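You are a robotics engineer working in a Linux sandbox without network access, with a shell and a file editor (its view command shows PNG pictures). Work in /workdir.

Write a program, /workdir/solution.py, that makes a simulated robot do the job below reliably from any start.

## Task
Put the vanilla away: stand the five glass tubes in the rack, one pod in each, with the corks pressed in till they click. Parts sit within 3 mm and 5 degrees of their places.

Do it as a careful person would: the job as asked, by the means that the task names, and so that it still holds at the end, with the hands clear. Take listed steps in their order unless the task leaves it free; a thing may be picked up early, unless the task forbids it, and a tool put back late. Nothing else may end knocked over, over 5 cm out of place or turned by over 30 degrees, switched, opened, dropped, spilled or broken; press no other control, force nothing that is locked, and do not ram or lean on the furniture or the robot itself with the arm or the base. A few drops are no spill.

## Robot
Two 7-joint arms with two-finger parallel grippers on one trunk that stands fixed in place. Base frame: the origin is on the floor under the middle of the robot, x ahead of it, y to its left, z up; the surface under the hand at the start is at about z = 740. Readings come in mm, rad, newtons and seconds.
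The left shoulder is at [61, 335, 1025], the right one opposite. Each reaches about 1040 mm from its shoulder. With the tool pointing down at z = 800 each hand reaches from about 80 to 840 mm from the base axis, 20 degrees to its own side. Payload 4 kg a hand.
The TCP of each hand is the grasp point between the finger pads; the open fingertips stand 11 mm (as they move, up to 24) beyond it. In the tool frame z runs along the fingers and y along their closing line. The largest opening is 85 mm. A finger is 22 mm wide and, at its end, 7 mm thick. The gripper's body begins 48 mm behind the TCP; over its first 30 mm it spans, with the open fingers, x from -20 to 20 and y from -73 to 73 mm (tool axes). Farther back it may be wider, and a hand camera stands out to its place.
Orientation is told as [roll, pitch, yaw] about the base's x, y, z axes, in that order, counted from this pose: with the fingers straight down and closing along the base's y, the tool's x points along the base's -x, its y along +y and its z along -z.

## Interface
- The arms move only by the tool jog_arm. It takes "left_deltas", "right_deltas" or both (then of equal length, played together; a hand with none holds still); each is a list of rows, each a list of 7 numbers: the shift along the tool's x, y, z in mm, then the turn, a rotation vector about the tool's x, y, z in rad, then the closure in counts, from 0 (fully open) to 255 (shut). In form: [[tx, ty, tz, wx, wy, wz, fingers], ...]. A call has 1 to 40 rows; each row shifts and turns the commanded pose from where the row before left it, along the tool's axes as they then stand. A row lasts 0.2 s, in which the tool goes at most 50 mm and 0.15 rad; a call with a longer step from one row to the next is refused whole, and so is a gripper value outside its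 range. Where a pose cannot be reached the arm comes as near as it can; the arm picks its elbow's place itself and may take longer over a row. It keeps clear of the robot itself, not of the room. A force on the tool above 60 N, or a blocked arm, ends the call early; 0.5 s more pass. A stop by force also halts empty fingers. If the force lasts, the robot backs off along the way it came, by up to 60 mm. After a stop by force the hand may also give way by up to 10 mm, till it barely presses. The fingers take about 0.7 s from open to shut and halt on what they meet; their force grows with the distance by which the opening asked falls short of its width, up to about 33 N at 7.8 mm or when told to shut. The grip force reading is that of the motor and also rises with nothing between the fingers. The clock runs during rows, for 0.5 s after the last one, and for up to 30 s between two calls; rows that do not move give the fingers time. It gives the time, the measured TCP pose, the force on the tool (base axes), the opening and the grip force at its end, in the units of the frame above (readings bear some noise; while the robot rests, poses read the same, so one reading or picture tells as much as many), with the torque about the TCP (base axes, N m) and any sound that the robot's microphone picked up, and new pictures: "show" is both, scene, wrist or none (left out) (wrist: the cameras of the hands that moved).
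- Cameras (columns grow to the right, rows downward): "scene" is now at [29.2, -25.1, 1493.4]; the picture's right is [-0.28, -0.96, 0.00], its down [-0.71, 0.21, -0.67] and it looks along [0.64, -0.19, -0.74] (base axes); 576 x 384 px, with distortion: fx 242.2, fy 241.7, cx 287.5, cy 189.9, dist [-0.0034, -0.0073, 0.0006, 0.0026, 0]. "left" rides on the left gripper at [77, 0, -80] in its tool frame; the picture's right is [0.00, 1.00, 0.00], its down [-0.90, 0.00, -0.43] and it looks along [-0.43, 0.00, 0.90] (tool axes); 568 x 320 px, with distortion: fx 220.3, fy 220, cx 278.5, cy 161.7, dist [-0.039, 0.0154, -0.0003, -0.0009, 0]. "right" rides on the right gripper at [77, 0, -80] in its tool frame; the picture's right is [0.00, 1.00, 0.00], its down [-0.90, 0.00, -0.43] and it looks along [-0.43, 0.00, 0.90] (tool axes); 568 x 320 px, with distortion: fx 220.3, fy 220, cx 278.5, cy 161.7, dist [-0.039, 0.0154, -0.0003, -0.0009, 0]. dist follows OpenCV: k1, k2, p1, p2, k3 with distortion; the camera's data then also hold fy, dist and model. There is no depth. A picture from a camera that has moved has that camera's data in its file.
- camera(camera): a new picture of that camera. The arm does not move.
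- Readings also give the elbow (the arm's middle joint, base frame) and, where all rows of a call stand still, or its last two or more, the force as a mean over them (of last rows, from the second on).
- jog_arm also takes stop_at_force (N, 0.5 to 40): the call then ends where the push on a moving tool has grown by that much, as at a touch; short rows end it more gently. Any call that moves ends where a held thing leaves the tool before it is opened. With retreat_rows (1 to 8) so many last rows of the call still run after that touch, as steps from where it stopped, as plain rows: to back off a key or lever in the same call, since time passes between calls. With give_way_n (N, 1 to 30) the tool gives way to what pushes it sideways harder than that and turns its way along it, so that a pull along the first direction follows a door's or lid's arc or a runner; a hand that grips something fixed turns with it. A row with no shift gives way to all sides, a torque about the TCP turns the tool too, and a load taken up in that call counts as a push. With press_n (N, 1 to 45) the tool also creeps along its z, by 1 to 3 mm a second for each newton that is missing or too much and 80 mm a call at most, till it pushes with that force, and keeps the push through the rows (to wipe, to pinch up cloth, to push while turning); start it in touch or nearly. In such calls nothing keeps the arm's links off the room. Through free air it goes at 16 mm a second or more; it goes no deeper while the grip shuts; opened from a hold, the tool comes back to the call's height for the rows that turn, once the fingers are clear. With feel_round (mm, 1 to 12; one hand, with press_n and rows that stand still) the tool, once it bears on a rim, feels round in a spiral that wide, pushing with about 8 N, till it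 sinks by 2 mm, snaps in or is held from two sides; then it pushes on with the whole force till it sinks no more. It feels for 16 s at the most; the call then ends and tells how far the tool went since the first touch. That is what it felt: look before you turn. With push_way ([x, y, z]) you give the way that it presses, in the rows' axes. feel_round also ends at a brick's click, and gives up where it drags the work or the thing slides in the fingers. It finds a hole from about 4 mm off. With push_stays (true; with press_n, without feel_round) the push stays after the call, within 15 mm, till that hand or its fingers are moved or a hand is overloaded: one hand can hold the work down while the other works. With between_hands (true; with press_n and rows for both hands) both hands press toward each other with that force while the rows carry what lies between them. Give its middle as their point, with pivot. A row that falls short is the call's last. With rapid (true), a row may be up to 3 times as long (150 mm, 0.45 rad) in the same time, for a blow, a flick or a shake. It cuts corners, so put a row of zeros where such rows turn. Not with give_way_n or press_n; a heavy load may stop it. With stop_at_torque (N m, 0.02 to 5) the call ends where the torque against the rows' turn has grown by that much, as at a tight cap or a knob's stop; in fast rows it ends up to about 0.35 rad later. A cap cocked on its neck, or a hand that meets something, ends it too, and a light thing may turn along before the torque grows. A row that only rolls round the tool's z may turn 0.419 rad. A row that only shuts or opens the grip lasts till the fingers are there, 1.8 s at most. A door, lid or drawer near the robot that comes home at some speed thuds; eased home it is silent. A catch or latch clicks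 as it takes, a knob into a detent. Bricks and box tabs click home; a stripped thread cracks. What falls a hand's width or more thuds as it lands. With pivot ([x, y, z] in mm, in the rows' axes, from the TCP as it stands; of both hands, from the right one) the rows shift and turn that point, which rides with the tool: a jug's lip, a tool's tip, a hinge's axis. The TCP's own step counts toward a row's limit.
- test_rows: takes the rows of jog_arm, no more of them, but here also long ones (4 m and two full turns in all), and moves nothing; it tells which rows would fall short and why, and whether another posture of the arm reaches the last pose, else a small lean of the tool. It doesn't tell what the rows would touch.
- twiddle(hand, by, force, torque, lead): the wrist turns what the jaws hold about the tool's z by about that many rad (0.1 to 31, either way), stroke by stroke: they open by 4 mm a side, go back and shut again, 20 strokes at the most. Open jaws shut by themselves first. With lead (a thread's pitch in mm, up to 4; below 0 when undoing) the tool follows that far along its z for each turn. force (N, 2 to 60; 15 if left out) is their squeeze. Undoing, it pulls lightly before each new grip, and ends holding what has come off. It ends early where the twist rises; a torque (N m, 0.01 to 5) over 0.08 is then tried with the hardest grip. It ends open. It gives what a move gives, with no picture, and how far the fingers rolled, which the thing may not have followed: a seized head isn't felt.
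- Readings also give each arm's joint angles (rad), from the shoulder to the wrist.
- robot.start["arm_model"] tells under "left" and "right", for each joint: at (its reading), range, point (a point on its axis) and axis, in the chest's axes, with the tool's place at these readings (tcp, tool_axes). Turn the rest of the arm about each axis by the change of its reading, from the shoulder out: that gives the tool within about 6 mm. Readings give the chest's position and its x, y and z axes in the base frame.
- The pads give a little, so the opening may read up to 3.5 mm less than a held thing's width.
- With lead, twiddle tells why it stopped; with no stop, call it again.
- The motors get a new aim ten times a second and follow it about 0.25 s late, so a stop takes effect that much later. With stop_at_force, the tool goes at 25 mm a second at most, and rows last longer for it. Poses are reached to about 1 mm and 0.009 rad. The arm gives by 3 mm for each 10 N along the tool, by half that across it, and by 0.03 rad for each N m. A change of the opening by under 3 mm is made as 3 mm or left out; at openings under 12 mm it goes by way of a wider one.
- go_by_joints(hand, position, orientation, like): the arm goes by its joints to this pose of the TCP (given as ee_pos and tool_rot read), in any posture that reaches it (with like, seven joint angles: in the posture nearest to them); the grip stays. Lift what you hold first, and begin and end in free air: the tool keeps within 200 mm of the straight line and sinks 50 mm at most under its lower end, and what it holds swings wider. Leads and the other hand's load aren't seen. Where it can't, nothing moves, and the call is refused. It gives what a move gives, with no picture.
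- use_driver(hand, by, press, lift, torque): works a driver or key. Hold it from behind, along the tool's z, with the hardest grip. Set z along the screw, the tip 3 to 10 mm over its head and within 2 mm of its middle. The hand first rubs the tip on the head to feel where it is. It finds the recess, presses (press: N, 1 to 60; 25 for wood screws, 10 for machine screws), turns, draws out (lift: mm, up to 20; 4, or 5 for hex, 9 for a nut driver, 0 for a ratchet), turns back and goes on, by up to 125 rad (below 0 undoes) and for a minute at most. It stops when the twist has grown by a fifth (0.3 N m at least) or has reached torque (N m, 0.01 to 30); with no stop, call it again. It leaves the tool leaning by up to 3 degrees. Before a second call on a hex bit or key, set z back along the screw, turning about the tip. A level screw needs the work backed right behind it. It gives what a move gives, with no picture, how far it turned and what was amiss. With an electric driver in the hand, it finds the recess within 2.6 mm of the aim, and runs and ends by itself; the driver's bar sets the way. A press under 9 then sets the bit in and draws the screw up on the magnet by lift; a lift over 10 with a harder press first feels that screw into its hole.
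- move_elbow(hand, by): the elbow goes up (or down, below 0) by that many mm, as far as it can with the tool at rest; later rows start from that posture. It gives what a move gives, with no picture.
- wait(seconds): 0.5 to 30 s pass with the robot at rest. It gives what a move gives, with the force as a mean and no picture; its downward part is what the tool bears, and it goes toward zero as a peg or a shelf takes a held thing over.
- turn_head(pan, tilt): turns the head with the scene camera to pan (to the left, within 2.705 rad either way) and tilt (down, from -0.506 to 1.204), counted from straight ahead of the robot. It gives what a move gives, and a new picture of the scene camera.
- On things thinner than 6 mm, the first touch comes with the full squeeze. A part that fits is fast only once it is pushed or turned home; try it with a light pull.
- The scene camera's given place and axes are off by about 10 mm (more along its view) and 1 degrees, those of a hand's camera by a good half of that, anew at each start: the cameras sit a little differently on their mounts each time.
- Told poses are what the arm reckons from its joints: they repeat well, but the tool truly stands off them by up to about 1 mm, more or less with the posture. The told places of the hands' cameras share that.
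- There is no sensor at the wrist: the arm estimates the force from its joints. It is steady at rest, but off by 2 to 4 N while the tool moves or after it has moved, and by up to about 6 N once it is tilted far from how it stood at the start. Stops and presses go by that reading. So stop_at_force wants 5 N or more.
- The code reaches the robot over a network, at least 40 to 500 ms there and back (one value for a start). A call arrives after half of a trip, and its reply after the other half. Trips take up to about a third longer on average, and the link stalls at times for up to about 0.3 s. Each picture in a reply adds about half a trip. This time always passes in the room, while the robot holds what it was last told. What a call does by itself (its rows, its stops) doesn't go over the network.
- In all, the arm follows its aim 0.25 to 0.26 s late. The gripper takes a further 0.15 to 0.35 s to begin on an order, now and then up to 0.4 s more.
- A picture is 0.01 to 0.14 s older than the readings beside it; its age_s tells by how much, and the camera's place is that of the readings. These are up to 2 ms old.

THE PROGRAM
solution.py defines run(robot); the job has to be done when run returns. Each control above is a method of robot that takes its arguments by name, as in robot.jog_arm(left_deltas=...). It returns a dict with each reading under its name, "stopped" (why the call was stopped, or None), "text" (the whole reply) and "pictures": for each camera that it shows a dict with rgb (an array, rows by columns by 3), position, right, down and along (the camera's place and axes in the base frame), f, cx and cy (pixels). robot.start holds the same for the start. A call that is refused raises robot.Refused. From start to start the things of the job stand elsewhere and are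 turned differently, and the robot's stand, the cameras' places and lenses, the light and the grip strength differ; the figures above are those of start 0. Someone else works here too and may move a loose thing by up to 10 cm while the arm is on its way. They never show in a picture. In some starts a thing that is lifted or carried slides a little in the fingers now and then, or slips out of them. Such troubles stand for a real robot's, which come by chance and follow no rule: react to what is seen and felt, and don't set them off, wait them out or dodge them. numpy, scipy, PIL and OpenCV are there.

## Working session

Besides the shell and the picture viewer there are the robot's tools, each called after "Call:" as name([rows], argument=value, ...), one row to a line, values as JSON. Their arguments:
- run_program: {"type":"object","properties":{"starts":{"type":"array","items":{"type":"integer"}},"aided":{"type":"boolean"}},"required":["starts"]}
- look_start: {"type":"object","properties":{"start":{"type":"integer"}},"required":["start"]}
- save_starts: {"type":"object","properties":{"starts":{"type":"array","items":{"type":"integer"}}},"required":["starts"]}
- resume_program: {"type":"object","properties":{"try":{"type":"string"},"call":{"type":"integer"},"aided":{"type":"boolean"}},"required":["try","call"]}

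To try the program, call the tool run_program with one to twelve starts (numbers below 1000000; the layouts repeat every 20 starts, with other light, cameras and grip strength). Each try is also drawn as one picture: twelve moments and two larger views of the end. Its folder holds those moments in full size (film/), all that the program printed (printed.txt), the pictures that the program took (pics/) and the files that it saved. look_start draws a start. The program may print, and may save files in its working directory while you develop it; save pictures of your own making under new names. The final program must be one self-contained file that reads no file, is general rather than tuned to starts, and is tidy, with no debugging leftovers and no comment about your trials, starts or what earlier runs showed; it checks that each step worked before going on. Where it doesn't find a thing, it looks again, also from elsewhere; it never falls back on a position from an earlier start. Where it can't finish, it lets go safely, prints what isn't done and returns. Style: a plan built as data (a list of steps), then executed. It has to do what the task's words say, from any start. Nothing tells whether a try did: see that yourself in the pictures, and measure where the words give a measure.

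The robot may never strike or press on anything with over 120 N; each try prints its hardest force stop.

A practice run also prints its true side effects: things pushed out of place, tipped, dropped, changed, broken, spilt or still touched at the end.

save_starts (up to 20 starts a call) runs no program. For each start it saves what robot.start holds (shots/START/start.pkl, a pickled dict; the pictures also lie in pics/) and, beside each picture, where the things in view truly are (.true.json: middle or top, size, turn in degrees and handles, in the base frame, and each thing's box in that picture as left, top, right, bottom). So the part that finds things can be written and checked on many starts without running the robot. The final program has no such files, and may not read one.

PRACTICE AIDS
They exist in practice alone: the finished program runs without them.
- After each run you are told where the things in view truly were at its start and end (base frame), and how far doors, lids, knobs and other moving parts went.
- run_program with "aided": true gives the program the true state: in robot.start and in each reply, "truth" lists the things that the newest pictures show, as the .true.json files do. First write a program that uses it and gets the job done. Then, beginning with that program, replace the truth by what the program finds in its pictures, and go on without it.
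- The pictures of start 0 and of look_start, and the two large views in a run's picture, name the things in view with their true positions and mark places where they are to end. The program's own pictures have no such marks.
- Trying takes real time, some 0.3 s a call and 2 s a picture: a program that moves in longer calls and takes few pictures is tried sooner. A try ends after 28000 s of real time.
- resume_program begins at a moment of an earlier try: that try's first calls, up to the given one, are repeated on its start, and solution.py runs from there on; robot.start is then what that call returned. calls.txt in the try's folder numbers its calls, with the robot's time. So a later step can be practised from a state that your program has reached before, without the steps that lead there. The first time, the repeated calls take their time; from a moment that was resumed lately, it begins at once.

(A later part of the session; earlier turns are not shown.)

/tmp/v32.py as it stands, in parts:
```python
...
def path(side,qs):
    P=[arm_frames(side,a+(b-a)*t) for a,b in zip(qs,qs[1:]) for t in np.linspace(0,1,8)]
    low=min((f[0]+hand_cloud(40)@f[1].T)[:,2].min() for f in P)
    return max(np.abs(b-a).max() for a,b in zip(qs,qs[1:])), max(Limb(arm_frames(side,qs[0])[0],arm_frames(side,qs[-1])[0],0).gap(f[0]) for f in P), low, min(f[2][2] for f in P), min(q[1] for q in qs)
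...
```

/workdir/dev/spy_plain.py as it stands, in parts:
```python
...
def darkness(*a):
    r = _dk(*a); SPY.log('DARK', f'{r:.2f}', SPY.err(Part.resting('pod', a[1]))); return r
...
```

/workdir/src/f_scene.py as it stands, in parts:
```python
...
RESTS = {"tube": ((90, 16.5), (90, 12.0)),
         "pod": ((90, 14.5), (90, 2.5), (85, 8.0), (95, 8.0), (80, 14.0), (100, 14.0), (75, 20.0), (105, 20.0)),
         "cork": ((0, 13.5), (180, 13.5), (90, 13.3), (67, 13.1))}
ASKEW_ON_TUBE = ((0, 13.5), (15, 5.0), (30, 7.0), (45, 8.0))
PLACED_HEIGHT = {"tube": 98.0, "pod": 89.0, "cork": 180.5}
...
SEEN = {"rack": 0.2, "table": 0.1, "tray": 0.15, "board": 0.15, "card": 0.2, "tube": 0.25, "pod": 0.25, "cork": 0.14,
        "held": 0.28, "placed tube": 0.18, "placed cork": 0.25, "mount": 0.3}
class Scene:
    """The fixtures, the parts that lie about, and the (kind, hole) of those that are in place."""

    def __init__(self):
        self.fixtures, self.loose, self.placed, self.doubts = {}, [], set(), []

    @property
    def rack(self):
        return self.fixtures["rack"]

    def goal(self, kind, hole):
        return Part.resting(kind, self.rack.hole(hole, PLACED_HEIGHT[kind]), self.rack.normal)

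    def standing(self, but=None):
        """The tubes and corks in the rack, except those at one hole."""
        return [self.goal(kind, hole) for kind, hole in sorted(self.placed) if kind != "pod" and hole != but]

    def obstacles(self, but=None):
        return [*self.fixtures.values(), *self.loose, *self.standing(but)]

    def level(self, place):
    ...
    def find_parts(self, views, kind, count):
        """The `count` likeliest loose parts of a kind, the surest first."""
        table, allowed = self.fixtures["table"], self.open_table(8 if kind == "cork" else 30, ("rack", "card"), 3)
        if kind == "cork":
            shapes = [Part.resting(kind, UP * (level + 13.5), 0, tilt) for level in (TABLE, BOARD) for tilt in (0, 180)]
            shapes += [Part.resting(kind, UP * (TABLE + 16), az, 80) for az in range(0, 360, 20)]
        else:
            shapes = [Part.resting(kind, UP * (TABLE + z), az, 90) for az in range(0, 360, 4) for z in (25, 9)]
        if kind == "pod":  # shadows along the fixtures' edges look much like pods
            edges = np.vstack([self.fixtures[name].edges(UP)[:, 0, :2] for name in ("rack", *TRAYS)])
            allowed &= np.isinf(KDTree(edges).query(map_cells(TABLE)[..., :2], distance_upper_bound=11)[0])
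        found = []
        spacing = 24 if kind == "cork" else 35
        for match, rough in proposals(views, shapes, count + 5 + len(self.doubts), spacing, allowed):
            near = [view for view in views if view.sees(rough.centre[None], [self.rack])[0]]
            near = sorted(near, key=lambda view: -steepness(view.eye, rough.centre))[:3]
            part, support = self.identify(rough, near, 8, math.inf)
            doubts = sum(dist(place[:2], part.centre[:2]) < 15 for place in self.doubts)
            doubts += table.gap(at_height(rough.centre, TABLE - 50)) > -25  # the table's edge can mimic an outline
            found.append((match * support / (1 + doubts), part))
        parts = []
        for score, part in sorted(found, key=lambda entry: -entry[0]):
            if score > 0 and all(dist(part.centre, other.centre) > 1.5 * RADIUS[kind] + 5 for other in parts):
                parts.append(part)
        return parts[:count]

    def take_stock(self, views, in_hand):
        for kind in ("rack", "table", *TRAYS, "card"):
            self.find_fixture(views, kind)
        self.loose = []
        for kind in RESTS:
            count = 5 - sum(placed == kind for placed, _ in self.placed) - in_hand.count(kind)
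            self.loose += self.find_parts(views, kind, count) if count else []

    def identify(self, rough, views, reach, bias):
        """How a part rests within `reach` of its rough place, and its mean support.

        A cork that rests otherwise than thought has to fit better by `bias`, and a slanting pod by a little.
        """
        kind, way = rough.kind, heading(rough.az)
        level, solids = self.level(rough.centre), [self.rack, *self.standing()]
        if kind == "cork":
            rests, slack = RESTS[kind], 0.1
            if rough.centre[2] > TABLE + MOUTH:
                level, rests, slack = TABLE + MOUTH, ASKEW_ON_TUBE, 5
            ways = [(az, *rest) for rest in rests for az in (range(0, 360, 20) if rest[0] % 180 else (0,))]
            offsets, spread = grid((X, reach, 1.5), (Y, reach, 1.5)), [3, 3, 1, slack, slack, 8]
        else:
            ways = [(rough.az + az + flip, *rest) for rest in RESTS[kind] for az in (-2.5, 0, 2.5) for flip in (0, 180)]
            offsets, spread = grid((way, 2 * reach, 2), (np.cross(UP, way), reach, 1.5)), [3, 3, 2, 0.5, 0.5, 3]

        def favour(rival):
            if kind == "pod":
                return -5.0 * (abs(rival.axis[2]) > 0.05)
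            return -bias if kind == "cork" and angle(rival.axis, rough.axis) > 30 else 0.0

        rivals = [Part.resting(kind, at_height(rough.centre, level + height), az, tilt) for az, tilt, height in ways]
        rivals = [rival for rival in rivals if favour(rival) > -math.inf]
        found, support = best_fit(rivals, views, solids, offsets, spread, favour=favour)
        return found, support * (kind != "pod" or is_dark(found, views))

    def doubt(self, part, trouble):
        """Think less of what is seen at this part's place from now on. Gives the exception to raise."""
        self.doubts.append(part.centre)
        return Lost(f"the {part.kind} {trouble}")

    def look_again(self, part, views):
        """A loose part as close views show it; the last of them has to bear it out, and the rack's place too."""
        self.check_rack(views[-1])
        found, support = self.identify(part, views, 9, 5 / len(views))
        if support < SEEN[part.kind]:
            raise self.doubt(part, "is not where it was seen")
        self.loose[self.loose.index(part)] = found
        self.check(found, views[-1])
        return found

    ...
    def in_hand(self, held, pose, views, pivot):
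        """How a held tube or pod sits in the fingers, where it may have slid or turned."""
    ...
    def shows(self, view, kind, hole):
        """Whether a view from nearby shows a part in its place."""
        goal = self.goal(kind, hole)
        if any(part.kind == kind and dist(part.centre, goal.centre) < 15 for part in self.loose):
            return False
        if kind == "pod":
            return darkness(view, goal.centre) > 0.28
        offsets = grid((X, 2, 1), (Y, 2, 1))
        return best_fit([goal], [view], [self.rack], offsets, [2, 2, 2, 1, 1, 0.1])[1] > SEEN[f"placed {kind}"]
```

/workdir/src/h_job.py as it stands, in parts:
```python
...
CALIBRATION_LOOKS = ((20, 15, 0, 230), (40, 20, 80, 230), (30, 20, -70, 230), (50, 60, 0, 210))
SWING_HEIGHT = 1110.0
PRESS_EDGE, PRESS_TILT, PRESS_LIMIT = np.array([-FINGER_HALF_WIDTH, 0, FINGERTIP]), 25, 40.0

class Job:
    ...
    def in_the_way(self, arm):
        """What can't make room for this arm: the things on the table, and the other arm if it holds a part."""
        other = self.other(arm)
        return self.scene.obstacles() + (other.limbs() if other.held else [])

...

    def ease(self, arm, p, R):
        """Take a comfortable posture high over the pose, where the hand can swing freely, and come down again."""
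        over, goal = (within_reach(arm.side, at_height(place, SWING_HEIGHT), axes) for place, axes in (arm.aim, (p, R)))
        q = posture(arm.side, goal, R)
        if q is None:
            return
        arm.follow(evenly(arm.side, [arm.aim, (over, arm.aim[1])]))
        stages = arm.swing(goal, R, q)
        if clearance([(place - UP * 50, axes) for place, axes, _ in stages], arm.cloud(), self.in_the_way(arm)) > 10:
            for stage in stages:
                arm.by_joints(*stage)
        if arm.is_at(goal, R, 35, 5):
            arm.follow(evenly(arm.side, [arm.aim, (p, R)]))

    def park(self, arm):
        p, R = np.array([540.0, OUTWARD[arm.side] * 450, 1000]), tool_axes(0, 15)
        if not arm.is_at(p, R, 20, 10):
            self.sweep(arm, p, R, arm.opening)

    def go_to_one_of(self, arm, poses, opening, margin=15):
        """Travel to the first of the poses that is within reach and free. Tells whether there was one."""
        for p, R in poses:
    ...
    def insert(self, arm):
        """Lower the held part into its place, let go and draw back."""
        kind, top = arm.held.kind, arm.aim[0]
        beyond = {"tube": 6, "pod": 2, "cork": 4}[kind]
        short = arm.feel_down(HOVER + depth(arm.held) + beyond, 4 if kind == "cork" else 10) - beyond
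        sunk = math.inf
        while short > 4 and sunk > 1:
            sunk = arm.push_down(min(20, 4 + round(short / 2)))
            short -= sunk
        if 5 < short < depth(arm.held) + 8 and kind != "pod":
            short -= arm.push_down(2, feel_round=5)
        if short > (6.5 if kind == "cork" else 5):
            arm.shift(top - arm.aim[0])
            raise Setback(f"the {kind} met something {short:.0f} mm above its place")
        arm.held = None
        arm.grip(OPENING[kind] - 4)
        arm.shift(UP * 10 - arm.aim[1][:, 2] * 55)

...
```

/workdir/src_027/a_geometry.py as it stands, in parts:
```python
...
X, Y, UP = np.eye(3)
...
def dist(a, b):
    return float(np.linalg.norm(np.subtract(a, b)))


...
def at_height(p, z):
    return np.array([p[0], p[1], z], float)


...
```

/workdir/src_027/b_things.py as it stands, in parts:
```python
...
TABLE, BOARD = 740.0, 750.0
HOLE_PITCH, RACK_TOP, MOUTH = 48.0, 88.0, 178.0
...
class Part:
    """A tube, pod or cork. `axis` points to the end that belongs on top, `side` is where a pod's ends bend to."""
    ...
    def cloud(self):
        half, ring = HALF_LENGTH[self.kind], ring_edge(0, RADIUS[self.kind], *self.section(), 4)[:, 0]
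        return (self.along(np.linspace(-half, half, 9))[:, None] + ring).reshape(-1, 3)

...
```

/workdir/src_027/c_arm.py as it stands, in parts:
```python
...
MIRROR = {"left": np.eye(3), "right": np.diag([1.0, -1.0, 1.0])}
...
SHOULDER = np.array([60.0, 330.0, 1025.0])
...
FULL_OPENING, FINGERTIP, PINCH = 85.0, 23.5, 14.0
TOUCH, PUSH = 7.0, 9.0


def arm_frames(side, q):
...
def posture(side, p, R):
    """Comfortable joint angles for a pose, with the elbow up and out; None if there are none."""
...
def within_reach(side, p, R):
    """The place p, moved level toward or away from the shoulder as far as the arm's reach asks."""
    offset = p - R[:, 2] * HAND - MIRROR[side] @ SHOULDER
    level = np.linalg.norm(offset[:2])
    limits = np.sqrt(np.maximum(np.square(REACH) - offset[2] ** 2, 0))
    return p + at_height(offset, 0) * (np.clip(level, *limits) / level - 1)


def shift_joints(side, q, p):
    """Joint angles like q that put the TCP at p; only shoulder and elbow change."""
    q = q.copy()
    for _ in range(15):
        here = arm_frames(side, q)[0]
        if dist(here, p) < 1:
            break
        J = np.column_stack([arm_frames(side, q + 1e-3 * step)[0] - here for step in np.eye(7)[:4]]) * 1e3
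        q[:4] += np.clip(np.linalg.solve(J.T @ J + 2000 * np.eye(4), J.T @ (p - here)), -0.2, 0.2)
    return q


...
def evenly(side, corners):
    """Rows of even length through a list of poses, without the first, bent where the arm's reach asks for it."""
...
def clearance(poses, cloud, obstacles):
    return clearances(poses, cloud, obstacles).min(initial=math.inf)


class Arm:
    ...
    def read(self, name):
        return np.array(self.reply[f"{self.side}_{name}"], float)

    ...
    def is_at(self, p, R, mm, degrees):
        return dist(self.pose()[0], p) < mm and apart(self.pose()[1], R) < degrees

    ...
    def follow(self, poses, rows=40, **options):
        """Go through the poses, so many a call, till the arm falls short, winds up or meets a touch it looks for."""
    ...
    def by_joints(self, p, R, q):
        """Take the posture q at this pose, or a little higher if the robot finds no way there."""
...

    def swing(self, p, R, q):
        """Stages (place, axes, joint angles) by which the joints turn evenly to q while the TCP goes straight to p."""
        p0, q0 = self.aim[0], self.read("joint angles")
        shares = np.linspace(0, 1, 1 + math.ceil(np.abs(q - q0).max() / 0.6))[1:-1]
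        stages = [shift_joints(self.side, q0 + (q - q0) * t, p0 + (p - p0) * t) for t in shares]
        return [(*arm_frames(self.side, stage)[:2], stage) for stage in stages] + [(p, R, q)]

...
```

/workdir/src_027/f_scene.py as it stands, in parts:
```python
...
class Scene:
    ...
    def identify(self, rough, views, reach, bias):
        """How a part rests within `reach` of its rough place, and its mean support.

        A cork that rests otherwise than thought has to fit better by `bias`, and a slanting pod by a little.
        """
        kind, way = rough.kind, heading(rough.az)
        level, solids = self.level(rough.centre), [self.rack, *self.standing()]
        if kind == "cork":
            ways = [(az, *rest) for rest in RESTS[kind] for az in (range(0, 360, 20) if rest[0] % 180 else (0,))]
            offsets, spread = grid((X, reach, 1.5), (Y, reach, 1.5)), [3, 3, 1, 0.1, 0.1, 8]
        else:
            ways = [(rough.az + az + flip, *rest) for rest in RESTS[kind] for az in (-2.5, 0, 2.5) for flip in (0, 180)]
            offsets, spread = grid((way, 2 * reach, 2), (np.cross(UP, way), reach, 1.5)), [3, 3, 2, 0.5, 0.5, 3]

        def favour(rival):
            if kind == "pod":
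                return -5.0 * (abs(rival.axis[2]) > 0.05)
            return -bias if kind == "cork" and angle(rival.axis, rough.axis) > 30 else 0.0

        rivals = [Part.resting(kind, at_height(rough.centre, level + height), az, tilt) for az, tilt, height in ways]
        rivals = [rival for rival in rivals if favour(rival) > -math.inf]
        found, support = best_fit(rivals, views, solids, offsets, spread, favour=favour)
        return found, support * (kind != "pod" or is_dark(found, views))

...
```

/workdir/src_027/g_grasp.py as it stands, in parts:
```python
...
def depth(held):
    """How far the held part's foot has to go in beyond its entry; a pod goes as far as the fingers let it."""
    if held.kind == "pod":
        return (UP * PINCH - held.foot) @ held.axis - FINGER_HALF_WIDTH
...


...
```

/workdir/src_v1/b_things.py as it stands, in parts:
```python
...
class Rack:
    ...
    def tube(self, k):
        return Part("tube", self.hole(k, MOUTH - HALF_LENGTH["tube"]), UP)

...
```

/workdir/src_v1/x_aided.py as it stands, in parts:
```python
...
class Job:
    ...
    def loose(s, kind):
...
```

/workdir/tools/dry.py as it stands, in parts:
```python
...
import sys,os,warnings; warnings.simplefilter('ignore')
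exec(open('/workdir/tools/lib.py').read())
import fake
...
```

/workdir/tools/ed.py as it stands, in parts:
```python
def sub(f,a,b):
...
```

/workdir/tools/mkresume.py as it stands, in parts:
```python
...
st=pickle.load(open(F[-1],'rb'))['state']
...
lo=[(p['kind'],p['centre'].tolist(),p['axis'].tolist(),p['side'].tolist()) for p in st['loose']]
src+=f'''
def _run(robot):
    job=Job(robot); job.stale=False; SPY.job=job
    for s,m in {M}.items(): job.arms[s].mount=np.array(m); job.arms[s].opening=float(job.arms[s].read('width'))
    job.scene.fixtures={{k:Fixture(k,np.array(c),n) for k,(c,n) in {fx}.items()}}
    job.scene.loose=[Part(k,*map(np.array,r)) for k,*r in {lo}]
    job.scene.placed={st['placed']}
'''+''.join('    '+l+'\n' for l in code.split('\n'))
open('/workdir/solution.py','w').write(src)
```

```bash
cd /workdir && awk '/^  28[0-9] /{p=1} p{print} /^  420 /{exit}' runs/029_start0/log.txt | grep -v -E "FIT find| survey |STOCK (table|tray|card|board)|check_rack|FIT check|PIC" | sed -E 's/ F \[[^]]*\]//' | cut -c1-150 | tail -75
```

```text
REFUSED go_by_joints it found no way there; nothing moved {'hand': 'right', 'position': [683.0301585474512, -306.6856211562909, 1138.0], 'orientation'
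  351 1799.8 jog r ease 1 [682.8, -486.7, 1109.8] w 26.7 [-3.06, -0.62, -2.23, 1.06, -0.75, 1.32, 0.7]  
  352 1801.3 go_ r ease 0 [682.9, -486.7, 1109.7] w 26.7 [-2.78, -0.76, -1.96, 0.97, -0.48, 1.31, 0.57]  
  353 1802.9 go_ r ease 0 [682.7, -486.4, 1109.8] w 26.7 [-2.7, -0.81, -2.0, 0.97, -0.22, 1.26, 0.42]  
REFUSED go_by_joints it found no way there; nothing moved {'hand': 'right', 'position': [682.9802763941215, -486.681326789543, 1110.001069393478], 'or
REFUSED go_by_joints it found no way there; nothing moved {'hand': 'right', 'position': [682.9802763941215, -486.681326789543, 1117.001069393478], 'or
REFUSED go_by_joints it found no way there; nothing moved {'hand': 'right', 'position': [682.9802763941215, -486.681326789543, 1124.001069393478], 'or
REFUSED go_by_joints it found no way there; nothing moved {'hand': 'right', 'position': [682.9802763941215, -486.681326789543, 1131.001069393478], 'or
REFUSED go_by_joints it found no way there; nothing moved {'hand': 'right', 'position': [682.9802763941215, -486.681326789543, 1138.001069393478], 'or
REFUSED go_by_joints it found no way there; nothing moved {'hand': 'right', 'position': [683.0301585474512, -486.6856211562909, 1110.0], 'orientation'
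REFUSED go_by_joints it found no way there; nothing moved {'hand': 'right', 'position': [683.0301585474512, -486.6856211562909, 1117.0], 'orientation'
REFUSED go_by_joints it found no way there; nothing moved {'hand': 'right', 'position': [683.0301585474512, -486.6856211562909, 1124.0], 'orientation'
REFUSED go_by_joints it found no way there; nothing moved {'hand': 'right', 'position': [683.0301585474512, -486.6856211562909, 1131.0], 'orientation'
REFUSED go_by_joints it found no way there; nothing moved {'hand': 'right', 'position': [683.0301585474512, -486.6856211562909, 1138.0], 'orientation'
STOCK rack [604.1 -55.6 740. ] 6.3
STOCK cork [ 483.  -162.5  754.1] 0
STOCK cork [ 621.7 -562.9  753.7] 0
STOCK cork [ 414.7 -613.7  753. ] 0
STOCK cork [739.1 -68.9 754.2] 0
  368 1822.7 jog r lineup 13 [613.1, -152.6, 973.6] w 26.7 [-2.39, -0.77, -2.07, 1.31, -0.84, 1.32, 1.03]  
  369 1824.2 jog r ease 4 [612.6, -153.6, 1109.9] w 26.7 [-2.46, -0.68, -2.05, 0.96, -0.77, 1.65, 0.86]  
  370 1825.8 go_ r ease 0 [612.8, -153.1, 1110.5] w 26.7 [-2.23, -0.81, -1.86, 0.87, -0.49, 1.63, 0.72]  
  371 1827.3 go_ r ease 0 [612.1, -152.5, 1110.1] w 26.7 [-2.16, -0.85, -1.94, 0.86, -0.24, 1.58, 0.57]  
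REFUSED go_by_joints it found no way there; nothing moved {'hand': 'right', 'position': [612.6151626182617, -152.72986818698337, 1110.0016125490563], 
REFUSED go_by_joints it found no way there; nothing moved {'hand': 'right', 'position': [612.6151626182617, -152.72986818698337, 1117.0016125490563], 
REFUSED go_by_joints it found no way there; nothing moved {'hand': 'right', 'position': [612.6151626182617, -152.72986818698337, 1124.0016125490563], 
REFUSED go_by_joints it found no way there; nothing moved {'hand': 'right', 'position': [612.6151626182617, -152.72986818698337, 1131.0016125490563], 
REFUSED go_by_joints it found no way there; nothing moved {'hand': 'right', 'position': [612.6151626182617, -152.72986818698337, 1138.0016125490563], 
REFUSED go_by_joints it found no way there; nothing moved {'hand': 'right', 'position': [612.6760964995699, -152.6991224968866, 1110.0], 'orientation'
REFUSED go_by_joints it found no way there; nothing moved {'hand': 'right', 'position': [612.6760964995699, -152.6991224968866, 1117.0], 'orientation'
REFUSED go_by_joints it found no way there; nothing moved {'hand': 'right', 'position': [612.6760964995699, -152.6991224968866, 1124.0], 'orientation'
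REFUSED go_by_joints it found no way there; nothing moved {'hand': 'right', 'position': [612.6760964995699, -152.6991224968866, 1131.0], 'orientation'
REFUSED go_by_joints it found no way there; nothing moved {'hand': 'right', 'position': [612.6760964995699, -152.6991224968866, 1138.0], 'orientation'
TROUBLE Hindered the right arm does not reach its pose with the elbow up
  382 1830.3 jog r setdown 7 [493.1, -101.9, 833.5] w 26.7 [-2.26, -0.68, -2.41, 1.86, -0.85, 0.73, 1.13]  
  383 1832.2 jog r ease 7 [493.0, -101.6, 1110.2] w 26.7 [-2.11, -0.4, -2.14, 1.32, -0.47, 1.43, 0.72]  
  384 1833.8 go_ r ease 0 [493.1, -101.3, 1110.0] w 26.7 [-1.84, -0.56, -1.91, 1.26, -0.29, 1.44, 0.6]  
  385 1835.2 go_ r ease 0 [492.4, -101.7, 1109.8] w 26.7 [-1.75, -0.62, -1.95, 1.26, -0.09, 1.41, 0.41]  
REFUSED go_by_joints it found no way there; nothing moved {'hand': 'right', 'position': [493.1549520166559, -101.7634894533021, 1109.979962594491], 'o
REFUSED go_by_joints it found no way there; nothing moved {'hand': 'right', 'position': [493.1549520166559, -101.7634894533021, 1116.979962594491], 'o
REFUSED go_by_joints it found no way there; nothing moved {'hand': 'right', 'position': [493.1549520166559, -101.7634894533021, 1123.979962594491], 'o
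REFUSED go_by_joints it found no way there; nothing moved {'hand': 'right', 'position': [493.1549520166559, -101.7634894533021, 1130.979962594491], 'o
REFUSED go_by_joints it found no way there; nothing moved {'hand': 'right', 'position': [493.1549520166559, -101.7634894533021, 1137.979962594491], 'o
REFUSED go_by_joints it found no way there; nothing moved {'hand': 'right', 'position': [493.24976969504445, -101.75023031555007, 1110.0], 'orientatio
REFUSED go_by_joints it found no way there; nothing moved {'hand': 'right', 'position': [493.24976969504445, -101.75023031555007, 1117.0], 'orientatio
REFUSED go_by_joints it found no way there; nothing moved {'hand': 'right', 'position': [493.24976969504445, -101.75023031555007, 1124.0], 'orientatio
REFUSED go_by_joints it found no way there; nothing moved {'hand': 'right', 'position': [493.24976969504445, -101.75023031555007, 1131.0], 'orientatio
REFUSED go_by_joints it found no way there; nothing moved {'hand': 'right', 'position': [493.24976969504445, -101.75023031555007, 1138.0], 'orientatio
TROUBLE Hindered the right arm does not reach its pose with the elbow up
  396 1839.8 jog r lineup 16 [614.0, -153.7, 972.8] w 26.7 [-2.59, -0.72, -2.39, 1.22, -0.68, 1.35, 1.44]  
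  397 1841.2 jog r ease 4 [612.9, -153.3, 1109.8] w 26.7 [-2.66, -0.66, -2.37, 0.85, -0.65, 1.71, 1.3]  
  398 1842.9 go_ r ease 0 [613.7, -153.3, 1110.1] w 26.7 [-2.37, -0.78, -2.03, 0.78, -0.5, 1.71, 1.24]  
  399 1844.2 go_ r ease 0 [613.2, -153.8, 1110.0] w 26.7 [-2.24, -0.86, -1.95, 0.77, -0.32, 1.68, 1.13]  
REFUSED go_by_joints it found no way there; nothing moved {'hand': 'right', 'position': [613.5363856723205, -153.52542643215745, 1110.0351709645424], 
REFUSED go_by_joints it found no way there; nothing moved {'hand': 'right', 'position': [613.5363856723205, -153.52542643215745, 1117.0351709645424], 
REFUSED go_by_joints it found no way there; nothing moved {'hand': 'right', 'position': [613.5363856723205, -153.52542643215745, 1124.0351709645424], 
REFUSED go_by_joints it found no way there; nothing moved {'hand': 'right', 'position': [613.5363856723205, -153.52542643215745, 1131.0351709645424], 
REFUSED go_by_joints it found no way there; nothing moved {'hand': 'right', 'position': [613.5363856723205, -153.52542643215745, 1138.0351709645424], 
REFUSED go_by_joints it found no way there; nothing moved {'hand': 'right', 'position': [613.387099075141, -153.65929796095728, 1109.8681259804098], '
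REFUSED go_by_joints it found no way there; nothing moved {'hand': 'right', 'position': [613.387099075141, -153.65929796095728, 1116.8681259804098], '
REFUSED go_by_joints it found no way there; nothing moved {'hand': 'right', 'position': [613.387099075141, -153.65929796095728, 1123.8681259804098], '
REFUSED go_by_joints it found no way there; nothing moved {'hand': 'right', 'position': [613.387099075141, -153.65929796095728, 1130.8681259804098], '
REFUSED go_by_joints it found no way there; nothing moved {'hand': 'right', 'position': [613.387099075141, -153.65929796095728, 1137.8681259804098], '
REFUSED go_by_joints it found no way there; nothing moved {'hand': 'right', 'position': [613.7416309129286, -153.41064004841874, 1110.0], 'orientation
REFUSED go_by_joints it found no way there; nothing moved {'hand': 'right', 'position': [613.7416309129286, -153.41064004841874, 1117.0], 'orientation
REFUSED go_by_joints it found no way there; nothing moved {'hand': 'right', 'position': [613.7416309129286, -153.41064004841874, 1124.0], 'orientation
REFUSED go_by_joints it found no way there; nothing moved {'hand': 'right', 'position': [613.7416309129286, -153.41064004841874, 1131.0], 'orientation
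REFUSED go_by_joints it found no way there; nothing moved {'hand': 'right', 'position': [613.7416309129286, -153.41064004841874, 1138.0], 'orientation
TROUBLE Hindered the right arm does not reach its pose with the elbow up
  415 1846.7 jog r witness 4 [591.3, -203.2, 1056.9] w 26.7 [-2.06, -0.69, -1.98, 1.34, -0.2, 1.16, 1.63]  
  416 1848.1 jog r witness 4 [581.3, -224.3, 1035.2] w 26.7 [-2.3, -0.44, -2.18, 1.56, -0.42, 0.97, 2.06]  
  417 1849.5 jog r witness 4 [578.3, -232.7, 1026.6] w 26.7 [-2.81, -0.44, -2.43, 1.62, -0.92, 1.21, 2.56]  
  418 1851.0 jog r witness 4 [565.2, -261.0, 996.6] w 26.7 [-3.06, -0.39, -2.63, 1.84, -1.06, 1.06, 3.06]  
  419 1851.8 jog r witness 3 [565.1, -260.7, 996.8] w 26.7 [-3.05, -0.39, -2.63, 1.84, -1.05, 1.06, 3.06]  
  420 1853.1 jog r ease 3 [565.6, -261.4, 1109.6] w 26.7 [-2.81, -0.32, -2.3, 1.61, -0.96, 1.33, 2.81]  
```

```bash
cd /workdir && awk '/^  28[0-9] /{p=1} p{print} /^  340 /{exit}' runs/029_start0/log.txt | grep -v -E "FIT find|STOCK (table|tray|card|board)|check_rack|FIT check|PIC" | grep -E " r |REFUSED" | sed -E "s/ F \[[^]]*\]//; s/it found no way there; nothing moved//; s/([0-9]\.[0-9]{2})[0-9]+/\1/g; s/'orientation.*'like'//" | awk '/REFUSED/{if(n++%5)next} {print}' | cut -c1-170 | head -40; grep -c REFUSED runs/02[2567]*/log.txt | grep -v ":0"
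```

```text
  280 1753.0 jog r insert 9 [613.0, -152.3, 967.9] w 26.7 [-0.31, 0.89, -1.25, 1.32, 0.86, 1.27, -0.15] stopped in row 5 (right hand): the force on the tool changed 
  281 1757.0 jog r insert 17 [612.3, -152.4, 967.5] w 26.7 [-0.31, 0.89, -1.24, 1.33, 0.86, 1.27, -0.16]  
  282 1757.8 jog r insert 1 [611.7, -153.8, 969.8] w 26.7 [-0.31, 0.89, -1.24, 1.33, 0.86, 1.27, -0.15]  
  301 1775.8 jog r survey 9 [432.6, -305.7, 1044.0] w 26.7 [-1.54, 0.33, -1.95, 2.04, 0.61, 0.88, -0.68]  
  302 1776.5 jog r survey 1 [433.0, -305.6, 1044.4] w 26.7 [-1.54, 0.33, -1.95, 2.04, 0.61, 0.88, -0.67]  
  304 1778.4 jog r survey 5 [434.1, -85.3, 1044.0] w 26.7 [-1.45, -0.3, -1.92, 1.8, -0.08, 0.86, -0.5]  
  305 1779.4 jog r ease 2 [433.5, -85.2, 1109.7] w 26.7 [-1.39, -0.24, -1.87, 1.63, -0.01, 1.06, -0.53]  
REFUSED go_by_joints  {'hand': 'right', 'position': [433.00, -86.66, 1109.93], : [-0.63, 0.40, -1.56, 1.60, 0.38, 1.20, -0.91]}
REFUSED go_by_joints  {'hand': 'right', 'position': [433.03, -86.68, 1110.0], : [-0.35, 0.34, -1.54, 1.66, 0.77, 1.33, -1.29]}
  316 1781.0 jog r ease 2 [433.2, -85.9, 1045.1] w 26.7 [-1.44, -0.3, -1.9, 1.8, -0.09, 0.86, -0.49]  
  317 1783.6 jog r survey 6 [683.8, -86.5, 1045.9] w 26.7 [-2.33, -0.72, -2.28, 1.09, -0.48, 1.11, -0.09]  
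  318 1784.6 jog r ease 2 [683.8, -86.3, 1110.8] w 26.7 [-2.37, -0.7, -2.25, 0.89, -0.48, 1.31, -0.12]  
  319 1786.9 go_ r ease 0 [682.9, -87.5, 1110.3] w 26.7 [-2.18, -0.84, -2.07, 0.83, -0.25, 1.32, -0.21]  
  320 1788.2 go_ r ease 0 [682.4, -86.8, 1109.7] w 26.7 [-2.11, -0.92, -2.05, 0.81, -0.06, 1.33, -0.31]  
REFUSED go_by_joints  {'hand': 'right', 'position': [682.83, -86.81, 1110.00], : [-0.25, 0.85, -1.07, 0.83, 0.23, 1.33, -0.48]}
REFUSED go_by_joints  {'hand': 'right', 'position': [682.80, -86.85, 1110.02], : [-0.14, 0.77, -1.03, 0.86, 0.47, 1.34, -0.61]}
REFUSED go_by_joints  {'hand': 'right', 'position': [683.03, -86.68, 1110.0], : [0.14, 0.66, -0.73, 0.92, 0.72, 1.35, -0.73]}
  336 1791.6 jog r survey 5 [682.8, -305.8, 1109.7] w 26.7 [-2.71, -0.52, -2.35, 1.17, -0.5, 1.17, 0.31]  
  337 1793.2 jog r ease 1 [682.5, -307.1, 1109.8] w 26.7 [-2.71, -0.52, -2.35, 1.17, -0.5, 1.17, 0.31]  
  338 1794.7 go_ r ease 0 [682.5, -306.9, 1109.7] w 26.7 [-2.4, -0.7, -2.03, 1.1, -0.29, 1.18, 0.2]  
  339 1796.2 go_ r ease 0 [682.4, -306.6, 1109.8] w 26.7 [-2.39, -0.7, -2.15, 1.09, -0.04, 1.17, 0.04]  
REFUSED go_by_joints  {'hand': 'right', 'position': [682.47, -306.85, 1109.61], : [-0.71, 0.71, -1.14, 1.12, 0.30, 1.18, -0.22]}
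REFUSED go_by_joints  {'hand': 'right', 'position': [683.03, -306.68, 1110.0], : [-0.42, 0.54, -0.88, 1.17, 0.57, 1.18, -0.40]}
  350 1799.0 jog r survey 5 [682.7, -487.1, 1110.0] w 26.7 [-3.06, -0.62, -2.23, 1.06, -0.75, 1.32, 0.71]  
  351 1799.8 jog r ease 1 [682.8, -486.7, 1109.8] w 26.7 [-3.06, -0.62, -2.23, 1.06, -0.75, 1.32, 0.7]  
  352 1801.3 go_ r ease 0 [682.9, -486.7, 1109.7] w 26.7 [-2.78, -0.76, -1.96, 0.97, -0.48, 1.31, 0.57]  
  353 1802.9 go_ r ease 0 [682.7, -486.4, 1109.8] w 26.7 [-2.7, -0.81, -2.0, 0.97, -0.22, 1.26, 0.42]  
REFUSED go_by_joints  {'hand': 'right', 'position': [682.98, -486.68, 1110.00], : [-0.95, 0.76, -1.03, 1.01, 0.12, 1.22, 0.18]}
REFUSED go_by_joints  {'hand': 'right', 'position': [683.03, -486.68, 1110.0], : [-0.71, 0.59, -0.81, 1.07, 0.41, 1.18, 0.01]}
  364 1805.3 jog r survey 6 [433.0, -485.4, 1108.9] w 26.7 [-2.48, 0.07, -1.94, 1.78, -0.19, 1.03, 0.63]  
  365 1806.3 jog r survey 2 [432.8, -487.0, 1044.4] w 26.7 [-2.51, -0.07, -1.81, 1.94, -0.44, 0.88, 0.92]  
  366 1807.1 jog r survey 1 [432.9, -487.0, 1044.7] w 26.7 [-2.5, -0.07, -1.81, 1.94, -0.44, 0.88, 0.92]  
  368 1822.7 jog r lineup 13 [613.1, -152.6, 973.6] w 26.7 [-2.39, -0.77, -2.07, 1.31, -0.84, 1.32, 1.03]  
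  369 1824.2 jog r ease 4 [612.6, -153.6, 1109.9] w 26.7 [-2.46, -0.68, -2.05, 0.96, -0.77, 1.65, 0.86]  
  370 1825.8 go_ r ease 0 [612.8, -153.1, 1110.5] w 26.7 [-2.23, -0.81, -1.86, 0.87, -0.49, 1.63, 0.72]  
  371 1827.3 go_ r ease 0 [612.1, -152.5, 1110.1] w 26.7 [-2.16, -0.85, -1.94, 0.86, -0.24, 1.58, 0.57]  
REFUSED go_by_joints  {'hand': 'right', 'position': [612.61, -152.72, 1110.00], : [-0.35, 0.77, -0.99, 0.90, 0.09, 1.53, 0.35]}
REFUSED go_by_joints  {'hand': 'right', 'position': [612.67, -152.69, 1110.0], : [-0.10, 0.60, -0.78, 0.97, 0.37, 1.49, 0.18]}
  382 1830.3 jog r setdown 7 [493.1, -101.9, 833.5] w 26.7 [-2.26, -0.68, -2.41, 1.86, -0.85, 0.73, 1.13]  
  383 1832.2 jog r ease 7 [493.0, -101.6, 1110.2] w 26.7 [-2.11, -0.4, -2.14, 1.32, -0.47, 1.43, 0.72]  
runs/022_start81/log.txt:9
runs/022_start83/log.txt:5
runs/022_start87/log.txt:15
runs/022_start98/log.txt:4
runs/022_start99/log.txt:5
runs/025_start1/log.txt:7
runs/025_start12/log.txt:50
runs/025_start13/log.txt:50
runs/025_start17/log.txt:224
runs/025_start2/log.txt:37
runs/025_start4/log.txt:45
runs/025_start6/log.txt:117
runs/025_start9/log.txt:21
runs/026_start1/log.txt:9
runs/026_start12/log.txt:7
runs/026_start13/log.txt:1
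runs/026_start17/log.txt:6
runs/026_start4/log.txt:7
runs/026_start9/log.txt:1
runs/027_start0/log.txt:45
runs/027_start7/log.txt:1
```

```bash
cd /workdir && python - <<'E'
import sys; sys.path.insert(0,'/workdir/tools')
from ed import *
sub('src/f_scene.py','ASKEW_ON_TUBE = ((0, 13.5), (15, 5.0), (30, 7.0), (45, 8.0))','ASKEW_RESTS = ((20, 6.5), (35, 7.0))  # a cork on the mouth of a tube')
sub('src/f_scene.py','''            rests, slack = RESTS[kind], 0.1
            if rough.centre[2] > TABLE + MOUTH:
                level, rests, slack = TABLE + MOUTH, ASKEW_ON_TUBE, 5
''','''            level, rests = (TABLE + MOUTH, ASKEW_RESTS) if rough.askew else (level, RESTS[kind])
''')
sub('src/f_scene.py','[3, 3, 1, slack, slack, 8]','[3, 3, 1, 0.1, 0.1, 8]')
sub('src/b_things.py','''    @property
    def foot(self):''','''    @property
    def askew(self):
        """Whether a loose part is up on the mouth of a tube."""
        return self.centre[2] > TABLE + MOUTH

    @property
    def foot(self):''')
sub('src/f_scene.py','''        self.loose = []
        for kind in RESTS:
            count = 5 - sum(placed == kind for placed, _ in self.placed) - in_hand.count(kind)
''','''        self.loose = [part for part in self.loose if part.askew]
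        known = in_hand + [kind for kind, _ in self.placed] + [part.kind for part in self.loose]
        for kind in RESTS:
            count = 5 - known.count(kind)
''')
sub('src/f_scene.py','''        if support < SEEN[part.kind]:
            raise self.doubt(part, "is not where it was seen")
''','''        if support < SEEN[part.kind]:
            self.loose.remove(part)
            raise self.doubt(part, "is not where it was seen")
''')
sub('src/f_scene.py','''        if any(part.kind == kind and dist(part.centre, goal.centre) < 15 for part in self.loose):
            return False
        if kind == "pod":
            return darkness(view, goal.centre) > 0.28
''','''        if kind == "pod":
            return darkness(view, goal.centre) > 0.28
        if kind == "cork" and any(part.askew for part in self.loose):
            return False
''')
sub('src/h_job.py','''        sunk = math.inf
        while short > 4 and sunk > 1:
''','''        sunk, blocked = math.inf, kind == "cork" and short > depth(arm.held) + 6
        while short > 4 and sunk > 1 and not blocked:
''')
sub('src/h_job.py','''        if 5 < short < depth(arm.held) + 8 and kind != "pod":''','''        if short > 5 and kind != "pod" and not blocked:''')
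s=open('src/h_job.py').read()
a=s.index('    def ease(self, arm, p, R):'); b=s.index('    def park(self, arm):')
s=s[:a]+'''    def ease(self, arm, p, R):
        """Take a comfortable posture high over the pose, where the hand can swing freely, and come down again."""
        goal = aloft(arm.side, p, R)
        self.swing(arm, aloft(arm.side, *arm.aim), goal)
        if arm.read("joint angles")[1] < 0:  # an elbow that has gone over the top only comes back near the shoulder
            goal = aloft(arm.side, MIRROR[arm.side] @ SHOULDER + X * 340, R)
            self.swing(arm, goal, goal)
        if arm.is_at(*goal, 35, 5):
            arm.follow(evenly(arm.side, [arm.aim, aloft(arm.side, p, R), (p, R)]))

    def swing(self, arm, start, goal):
        """Go to the start, and from there by the joints to a comfortable posture at the goal, if there is room."""
        q = posture(arm.side, *goal)
        if q is not None:
            arm.follow(evenly(arm.side, [arm.aim, start]))
            stages = arm.stages(*goal, q)
            if clearance([(p - UP * 50, R) for p, R, _ in stages], arm.cloud(), self.in_the_way(arm)) > 10:
                for stage in stages:
                    arm.by_joints(*stage)

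'''+s[b:]
s=s.replace('SWING_HEIGHT = 1110.0\n','')
open('src/h_job.py','w').write(s)
sub('src/c_arm.py','    def swing(self, p, R, q):','    def stages(self, p, R, q):')
sub('src/c_arm.py','''def shift_joints(''','''def aloft(side, p, R):
    """The pose, raised to where the hand can swing freely."""
    return within_reach(side, at_height(p, SWING_HEIGHT), R), R


def shift_joints(''')
sub('src/c_arm.py','TOUCH, PUSH = 7.0, 9.0\n','TOUCH, PUSH = 7.0, 9.0\nSWING_HEIGHT = 1110.0\n')
sub('tools/mkresume.py',"    job.scene.placed={st['placed']}\n","    job.scene.placed={st['placed']}\n    for s,h in {he}.items(): job.arms[s].held=Part(h[0],*map(np.array,h[1:])); job.arms[s].opening=0\n")
sub('tools/mkresume.py',"src+=f'''","he={s:(p['kind'],p['centre'].tolist(),p['axis'].tolist(),p['side'].tolist()) for s,p in st['held'].items() if p and len(sys.argv)>4}\nsrc+=f'''")
E
grep -n "swing(" src/*.py tools/dry.py; wc -l runs/029_start0/calls.txt; sed -n '1,2p;1190,1200p' runs/029_start0/calls.txt; grep -E "^  (367|368|369) " runs/029_start0/log.txt | cut -c1-60
python tools/mkresume.py 027_start0 817 "job.scene.placed.add(('cork',0))
attempt(robot,job,Step('press',Job.press,(0,)))
job.is_in_place(list(job.arms.values())[::-1],'cork',0)"
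```

```text
src/h_job.py:75:        self.swing(arm, aloft(arm.side, *arm.aim), goal)
src/h_job.py:78:            self.swing(arm, goal, goal)
src/h_job.py:82:    def swing(self, arm, start, goal):
1178 runs/029_start0/calls.txt
1 5.7 s jog_arm
2 6.5 s jog_arm
  367 PIC survey right
  368 1822.7 jog r lineup 13 [613.1, -152.6, 973.6] w 26.7 F
  369 1824.2 jog r ease 4 [612.6, -153.6, 1109.9] w 26.7 F [
```

Call:
resume_program(try="027_start0", call=817, aided=true)

```text
start 0: the program ran to its end; ended at 1407 s after 66 calls; force stops 0; side effects: none; picture: runs/030_start0/film.png
truly, at the start (base frame, mm): tube rack middle [603.0, -55.0, 784.0], turned -84.0 degrees; glass tube middle [656.0, 382.0, 766.0], turned -97.0 degrees; whole vanilla pod middle [652.0, -252.0, 764.0], turned -91.0 degrees; glass tube middle [649.0, 326.0, 766.0], turned -97.0 degrees; whole vanilla pod middle [651.0, -300.0, 764.0], turned -91.0 degrees; glass tube middle [642.0, 271.0, 766.0], turned -97.0 degrees; whole vanilla pod middle [651.0, -348.0, 764.0], turned -91.0 degrees; glass tube middle [634.0, 215.0, 766.0], turned -97.0 degrees; whole vanilla pod middle [651.0, -396.0, 764.0], turned -91.0 degrees; glass tube middle [627.0, 160.0, 766.0], turned -97.0 degrees; whole vanilla pod middle [650.0, -444.0, 764.0], turned -91.0 degrees; cork stopper middle [472.0, -213.0, 753.0], turned -22.0 degrees; cork stopper middle [427.0, -360.0, 753.0], turned 18.0 degrees; cork stopper middle [653.0, -523.0, 753.0], turned 52.0 degrees; cork stopper middle [482.0, -162.0, 753.0], turned -1.0 degrees; cork stopper middle [448.0, -276.0, 753.0], turned 121.0 degrees
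truly, at the end (base frame, mm): tube rack middle [603.0, -55.0, 784.0], turned -84.0 degrees; glass tube middle [604.0, -55.0, 838.0], turned -129.0 degrees; whole vanilla pod middle [597.0, 38.0, 829.0], turned -38.0 degrees; glass tube middle [599.0, -7.0, 838.0], turned -128.0 degrees; whole vanilla pod middle [602.0, -10.0, 829.0], turned -38.0 degrees; glass tube middle [593.0, 41.0, 838.0], turned -128.0 degrees; whole vanilla pod middle [608.0, -58.0, 829.0], turned -38.0 degrees; glass tube middle [614.0, -150.0, 838.0], turned -133.0 degrees; whole vanilla pod middle [615.0, -147.0, 829.0], turned 56.0 degrees; glass tube middle [609.0, -103.0, 838.0], turned -129.0 degrees; whole vanilla pod middle [613.0, -106.0, 829.0], turned -41.0 degrees; cork stopper middle [614.0, -150.0, 920.0], turned -154.0 degrees; cork stopper middle [427.0, -360.0, 753.0], turned 18.0 degrees; cork stopper middle [653.0, -523.0, 753.0], turned 52.0 degrees; cork stopper middle [482.0, -162.0, 753.0], turned -1.0 degrees; cork stopper middle [448.0, -276.0, 753.0], turned 121.0 degrees
   [call 4] press: the cork sits askew and has to be taken anew
calls 66 time 1406.4 cpu 4
```

```bash
cd /workdir && grep -n -A2 " 1807.1 s" runs/029_start0/calls.txt; python tools/mkresume.py 029_start0 367 "attempt(robot,job,Step('put',Job.put,('cork',1)))
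attempt(robot,job,Step('press',Job.press,(1,)))
job.withdraw()" held; sed -i 's/    job.scene.placed={/    job.scene.placed={("cork",0),/' solution.py; tail -8 solution.py | cut -c1-200
```

```text
1133:1133 1807.1 s jog_arm
1134-1134 1807.2 s camera
1135-1135 1822.7 s jog_arm
    for s,m in {'right': [3.346336027754621, 3.786092128361968, 0.9149577397012922, 0.5568362094991457, 0.37140837312164565, 0.0631396803713906], 'left': [3.0287316144928846, 2.331871508219113, 0.7271
    job.scene.fixtures={k:Fixture(k,np.array(c),n) for k,(c,n) in {'rack': ([603.9341495889082, -55.52472739707212, 740.0033079110897], 6.042988872581395), 'table': ([749.1408858140201, -39.5762087288
    job.scene.loose=[Part(k,*map(np.array,r)) for k,*r in [('cork', [621.3394377339818, -562.2930546487954, 753.6994900820577], [5.550038614200736e-06, 1.072575021444117e-05, 0.9999999999270777], [-5.
    job.scene.placed={("cork",0),('pod', 3), ('pod', 0), ('tube', 1), ('tube', 4), ('pod', 2), ('tube', 0), ('pod', 1), ('tube', 3), ('pod', 4), ('tube', 2)}
    for s,h in {'right': ('cork', [-1.702703122701325, -7.491469014575536e-09, 20.050090198091667], [0.20654213228796534, 1.2485781697807206e-09, -0.9784377075674978], [-0.005002380228365027, -0.99998
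    attempt(robot,job,Step('put',Job.put,('cork',1)))
    attempt(robot,job,Step('press',Job.press,(1,)))
    job.withdraw()
```

Call:
resume_program(try="029_start0", call=1134, aided=true)

```text
start 0: the program ran to its end; ended at 1865 s after 55 calls; force stops 0; side effects: none; picture: runs/031_start0/film.png
truly, at the start (base frame, mm): tube rack middle [603.0, -55.0, 784.0], turned -84.0 degrees; glass tube middle [656.0, 382.0, 766.0], turned -97.0 degrees; whole vanilla pod middle [652.0, -252.0, 764.0], turned -91.0 degrees; glass tube middle [649.0, 326.0, 766.0], turned -97.0 degrees; whole vanilla pod middle [651.0, -300.0, 764.0], turned -91.0 degrees; glass tube middle [642.0, 271.0, 766.0], turned -97.0 degrees; whole vanilla pod middle [651.0, -348.0, 764.0], turned -91.0 degrees; glass tube middle [634.0, 215.0, 766.0], turned -97.0 degrees; whole vanilla pod middle [651.0, -396.0, 764.0], turned -91.0 degrees; glass tube middle [627.0, 160.0, 766.0], turned -97.0 degrees; whole vanilla pod middle [650.0, -444.0, 764.0], turned -91.0 degrees; cork stopper middle [472.0, -213.0, 753.0], turned -22.0 degrees; cork stopper middle [427.0, -360.0, 753.0], turned 18.0 degrees; cork stopper middle [653.0, -523.0, 753.0], turned 52.0 degrees; cork stopper middle [482.0, -162.0, 753.0], turned -1.0 degrees; cork stopper middle [448.0, -276.0, 753.0], turned 121.0 degrees
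truly, at the end (base frame, mm): tube rack middle [604.0, -56.0, 784.0], turned -84.0 degrees; glass tube middle [604.0, -56.0, 838.0], turned -130.0 degrees; whole vanilla pod middle [597.0, 37.0, 829.0], turned -40.0 degrees; glass tube middle [599.0, -8.0, 838.0], turned -129.0 degrees; whole vanilla pod middle [600.0, -12.0, 829.0], turned -38.0 degrees; glass tube middle [594.0, 40.0, 838.0], turned -129.0 degrees; whole vanilla pod middle [608.0, -60.0, 829.0], turned -40.0 degrees; glass tube middle [612.0, -153.0, 838.0], turned -138.0 degrees; whole vanilla pod middle [614.0, -149.0, 829.0], turned 49.0 degrees; glass tube middle [609.0, -104.0, 838.0], turned -131.0 degrees; whole vanilla pod middle [609.0, -109.0, 829.0], turned -42.0 degrees; cork stopper middle [612.0, -153.0, 921.0], turned 37.0 degrees; cork stopper middle [609.0, -104.0, 920.0], turned 113.0 degrees; cork stopper middle [621.0, -562.0, 753.0], turned 52.0 degrees; cork stopper middle [482.0, -162.0, 753.0], turned -1.0 degrees; cork stopper middle [697.0, -128.0, 754.0], turned 80.0 degrees
calls 55 time 1865.4 cpu 4
```

```bash
cd /workdir && cat runs/031_start0/log.txt | grep -v -E "FIT find|STOCK (table|tray|card|board)|check_rack|FIT check|PIC" | sed -E "s/ F \[[^]]*\]//; s/it found no way there; nothing moved//; s/([0-9]\.[0-9]{2})[0-9]+/\1/g; s/'orientation.*'like'//" | awk '/REFUSED/{if(n++%5)next} {print}' | cut -c1-150 | head -36
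```

```text
STEP put cpu 1
  1 1805.4 jog r setdown 13 [494.1, -101.8, 833.5] w 26.7 [-2.17, -0.74, -2.24, 1.86, -0.99, 0.83, 1.23]  
  2 1807.4 jog r ease 7 [493.9, -102.4, 1110.7] w 26.7 [-2.04, -0.46, -1.97, 1.32, -0.58, 1.48, 0.8]  
  3 1809.0 go_ r ease 0 [493.3, -102.1, 1109.9] w 26.7 [-1.8, -0.61, -1.86, 1.24, -0.28, 1.46, 0.58]  
REFUSED go_by_joints  {'hand': 'right', 'position': [493.22, -101.76, 1110.00], : [-0.44, 0.59, -1.15, 1.27, 0.06, 1.41, 0.25]}
REFUSED go_by_joints  {'hand': 'right', 'position': [493.24, -101.75, 1110.0], : [-0.24, 0.42, -1.09, 1.34, 0.38, 1.38, -0.01]}
  14 1812.1 jog r ease 6 [400.3, -329.8, 1109.4] w 26.7 [-1.75, 0.09, -1.67, 1.69, -0.08, 1.33, 0.9]  
  15 1813.8 go_ r ease 0 [400.3, -329.9, 1110.0] w 26.7 [-1.52, 0.33, -1.76, 1.68, 0.22, 1.35, 0.54]  
  16 1817.1 jog r ease 12 [493.2, -101.2, 833.5] w 26.7 [-0.09, 0.75, -0.83, 1.85, 0.81, 0.67, -0.37]  
  17 1818.3 jog r setdown 3 [492.6, -101.1, 798.0] w 26.7 [-0.04, 0.79, -0.74, 1.88, 0.88, 0.58, -0.43]  
  18 1819.2 jog r setdown 2 [493.4, -102.4, 798.2] w 26.7 [-0.04, 0.79, -0.74, 1.88, 0.88, 0.58, -0.44]  
  19 1821.5 jog r setdown 7 [494.1, -102.2, 773.8] w 26.7 [-0.0, 0.83, -0.67, 1.89, 0.93, 0.52, -0.48] stopped in row 7 (right hand): the force on the
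FEEL setdown cork drop 28.0 left 3.6
  20 1822.8 jog r setdown 1 [494.1, -102.2, 773.8] w 60.4 [-0.0, 0.83, -0.67, 1.89, 0.93, 0.52, -0.48]  
  21 1824.0 jog r setdown 3 [493.6, -102.1, 844.1] w 60.4 [-0.1, 0.72, -0.82, 1.84, 0.77, 0.68, -0.34]  
  22 1826.8 jog r take 8 [511.6, 35.2, 866.7] w 39.6 [0.53, 0.78, -0.44, 1.4, 0.59, 1.0, -1.41]  
  23 1827.6 jog r take 1 [511.5, 35.0, 867.0] w 39.6 [0.53, 0.78, -0.44, 1.4, 0.59, 1.0, -1.41]  
FIT look_again cork 0.42 [ 495.5 -101.2  753.5] tilt 0 err [ 0.5 -0.2 -0. ] 0.0deg foot [ 0.5 -0.2 -0. ] (tilt 0)
  25 1830.1 jog r take 4 [493.0, -102.2, 843.3] w 39.6 [0.21, 0.63, -0.51, 1.84, 0.7, 0.68, -1.15]  
  26 1830.9 jog r take 1 [493.1, -101.3, 842.8] w 39.6 [0.21, 0.63, -0.51, 1.84, 0.7, 0.68, -1.15]  
FIT look_again cork 0.38 [ 495.7 -100.8  754.1] tilt 0 err [0.7 0.2 0.6] 0.0deg foot [0.7 0.2 0.6] (tilt 0)
  28 1833.4 jog r closeon 4 [492.8, -101.5, 801.7] w 39.6 [0.27, 0.7, -0.43, 1.87, 0.77, 0.58, -1.23]  
  29 1835.1 jog r closeon 4 [493.3, -101.0, 773.7] w 39.6 [0.31, 0.74, -0.36, 1.89, 0.82, 0.5, -1.29]  
FEEL closeon  drop 28.0 left 0.0
  30 1836.0 jog r closeon 2 [493.3, -101.1, 773.7] w 39.6 [0.31, 0.74, -0.36, 1.89, 0.82, 0.5, -1.29]  
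  31 1836.8 jog r closeon 1 [493.3, -101.1, 773.7] w 39.6 [0.31, 0.74, -0.36, 1.89, 0.82, 0.5, -1.29]  
  33 1838.3 jog r closeon 1 [493.3, -101.1, 773.6] w 26.7 [0.31, 0.74, -0.36, 1.89, 0.82, 0.5, -1.29]  
  34 1839.3 jog r closeon 2 [493.1, -101.1, 823.7] w 26.7 [0.23, 0.66, -0.48, 1.85, 0.74, 0.64, -1.19]  
  35 1842.6 jog r lineup 12 [607.6, -106.0, 984.4] w 26.7 [-0.13, 0.75, -0.92, 1.25, 0.56, 1.19, 0.14]  
  36 1843.4 jog r lineup 1 [607.2, -106.0, 973.2] w 26.7 [-0.12, 0.76, -0.91, 1.28, 0.56, 1.16, 0.13]  
  37 1844.2 jog r lineup 1 [607.3, -105.9, 973.4] w 26.7 [-0.12, 0.76, -0.91, 1.27, 0.56, 1.16, 0.13]  
FIT follow_rack rack 0.48 [603.8 -56.5 740. ]  err [ 0.8 -0.5] -0.4
RACK err [ 0.9 -0. ] -0.2
  39 1845.4 jog r lineup 2 [607.3, -105.9, 973.4] w 26.7 [-0.12, 0.76, -0.91, 1.27, 0.56, 1.16, 0.13]  
  40 1847.8 jog r insert 9 [607.9, -106.0, 940.7] w 26.7 [-0.12, 0.79, -0.88, 1.33, 0.59, 1.08, 0.12]  
FEEL insert cork drop 36.0 left 3.3
```

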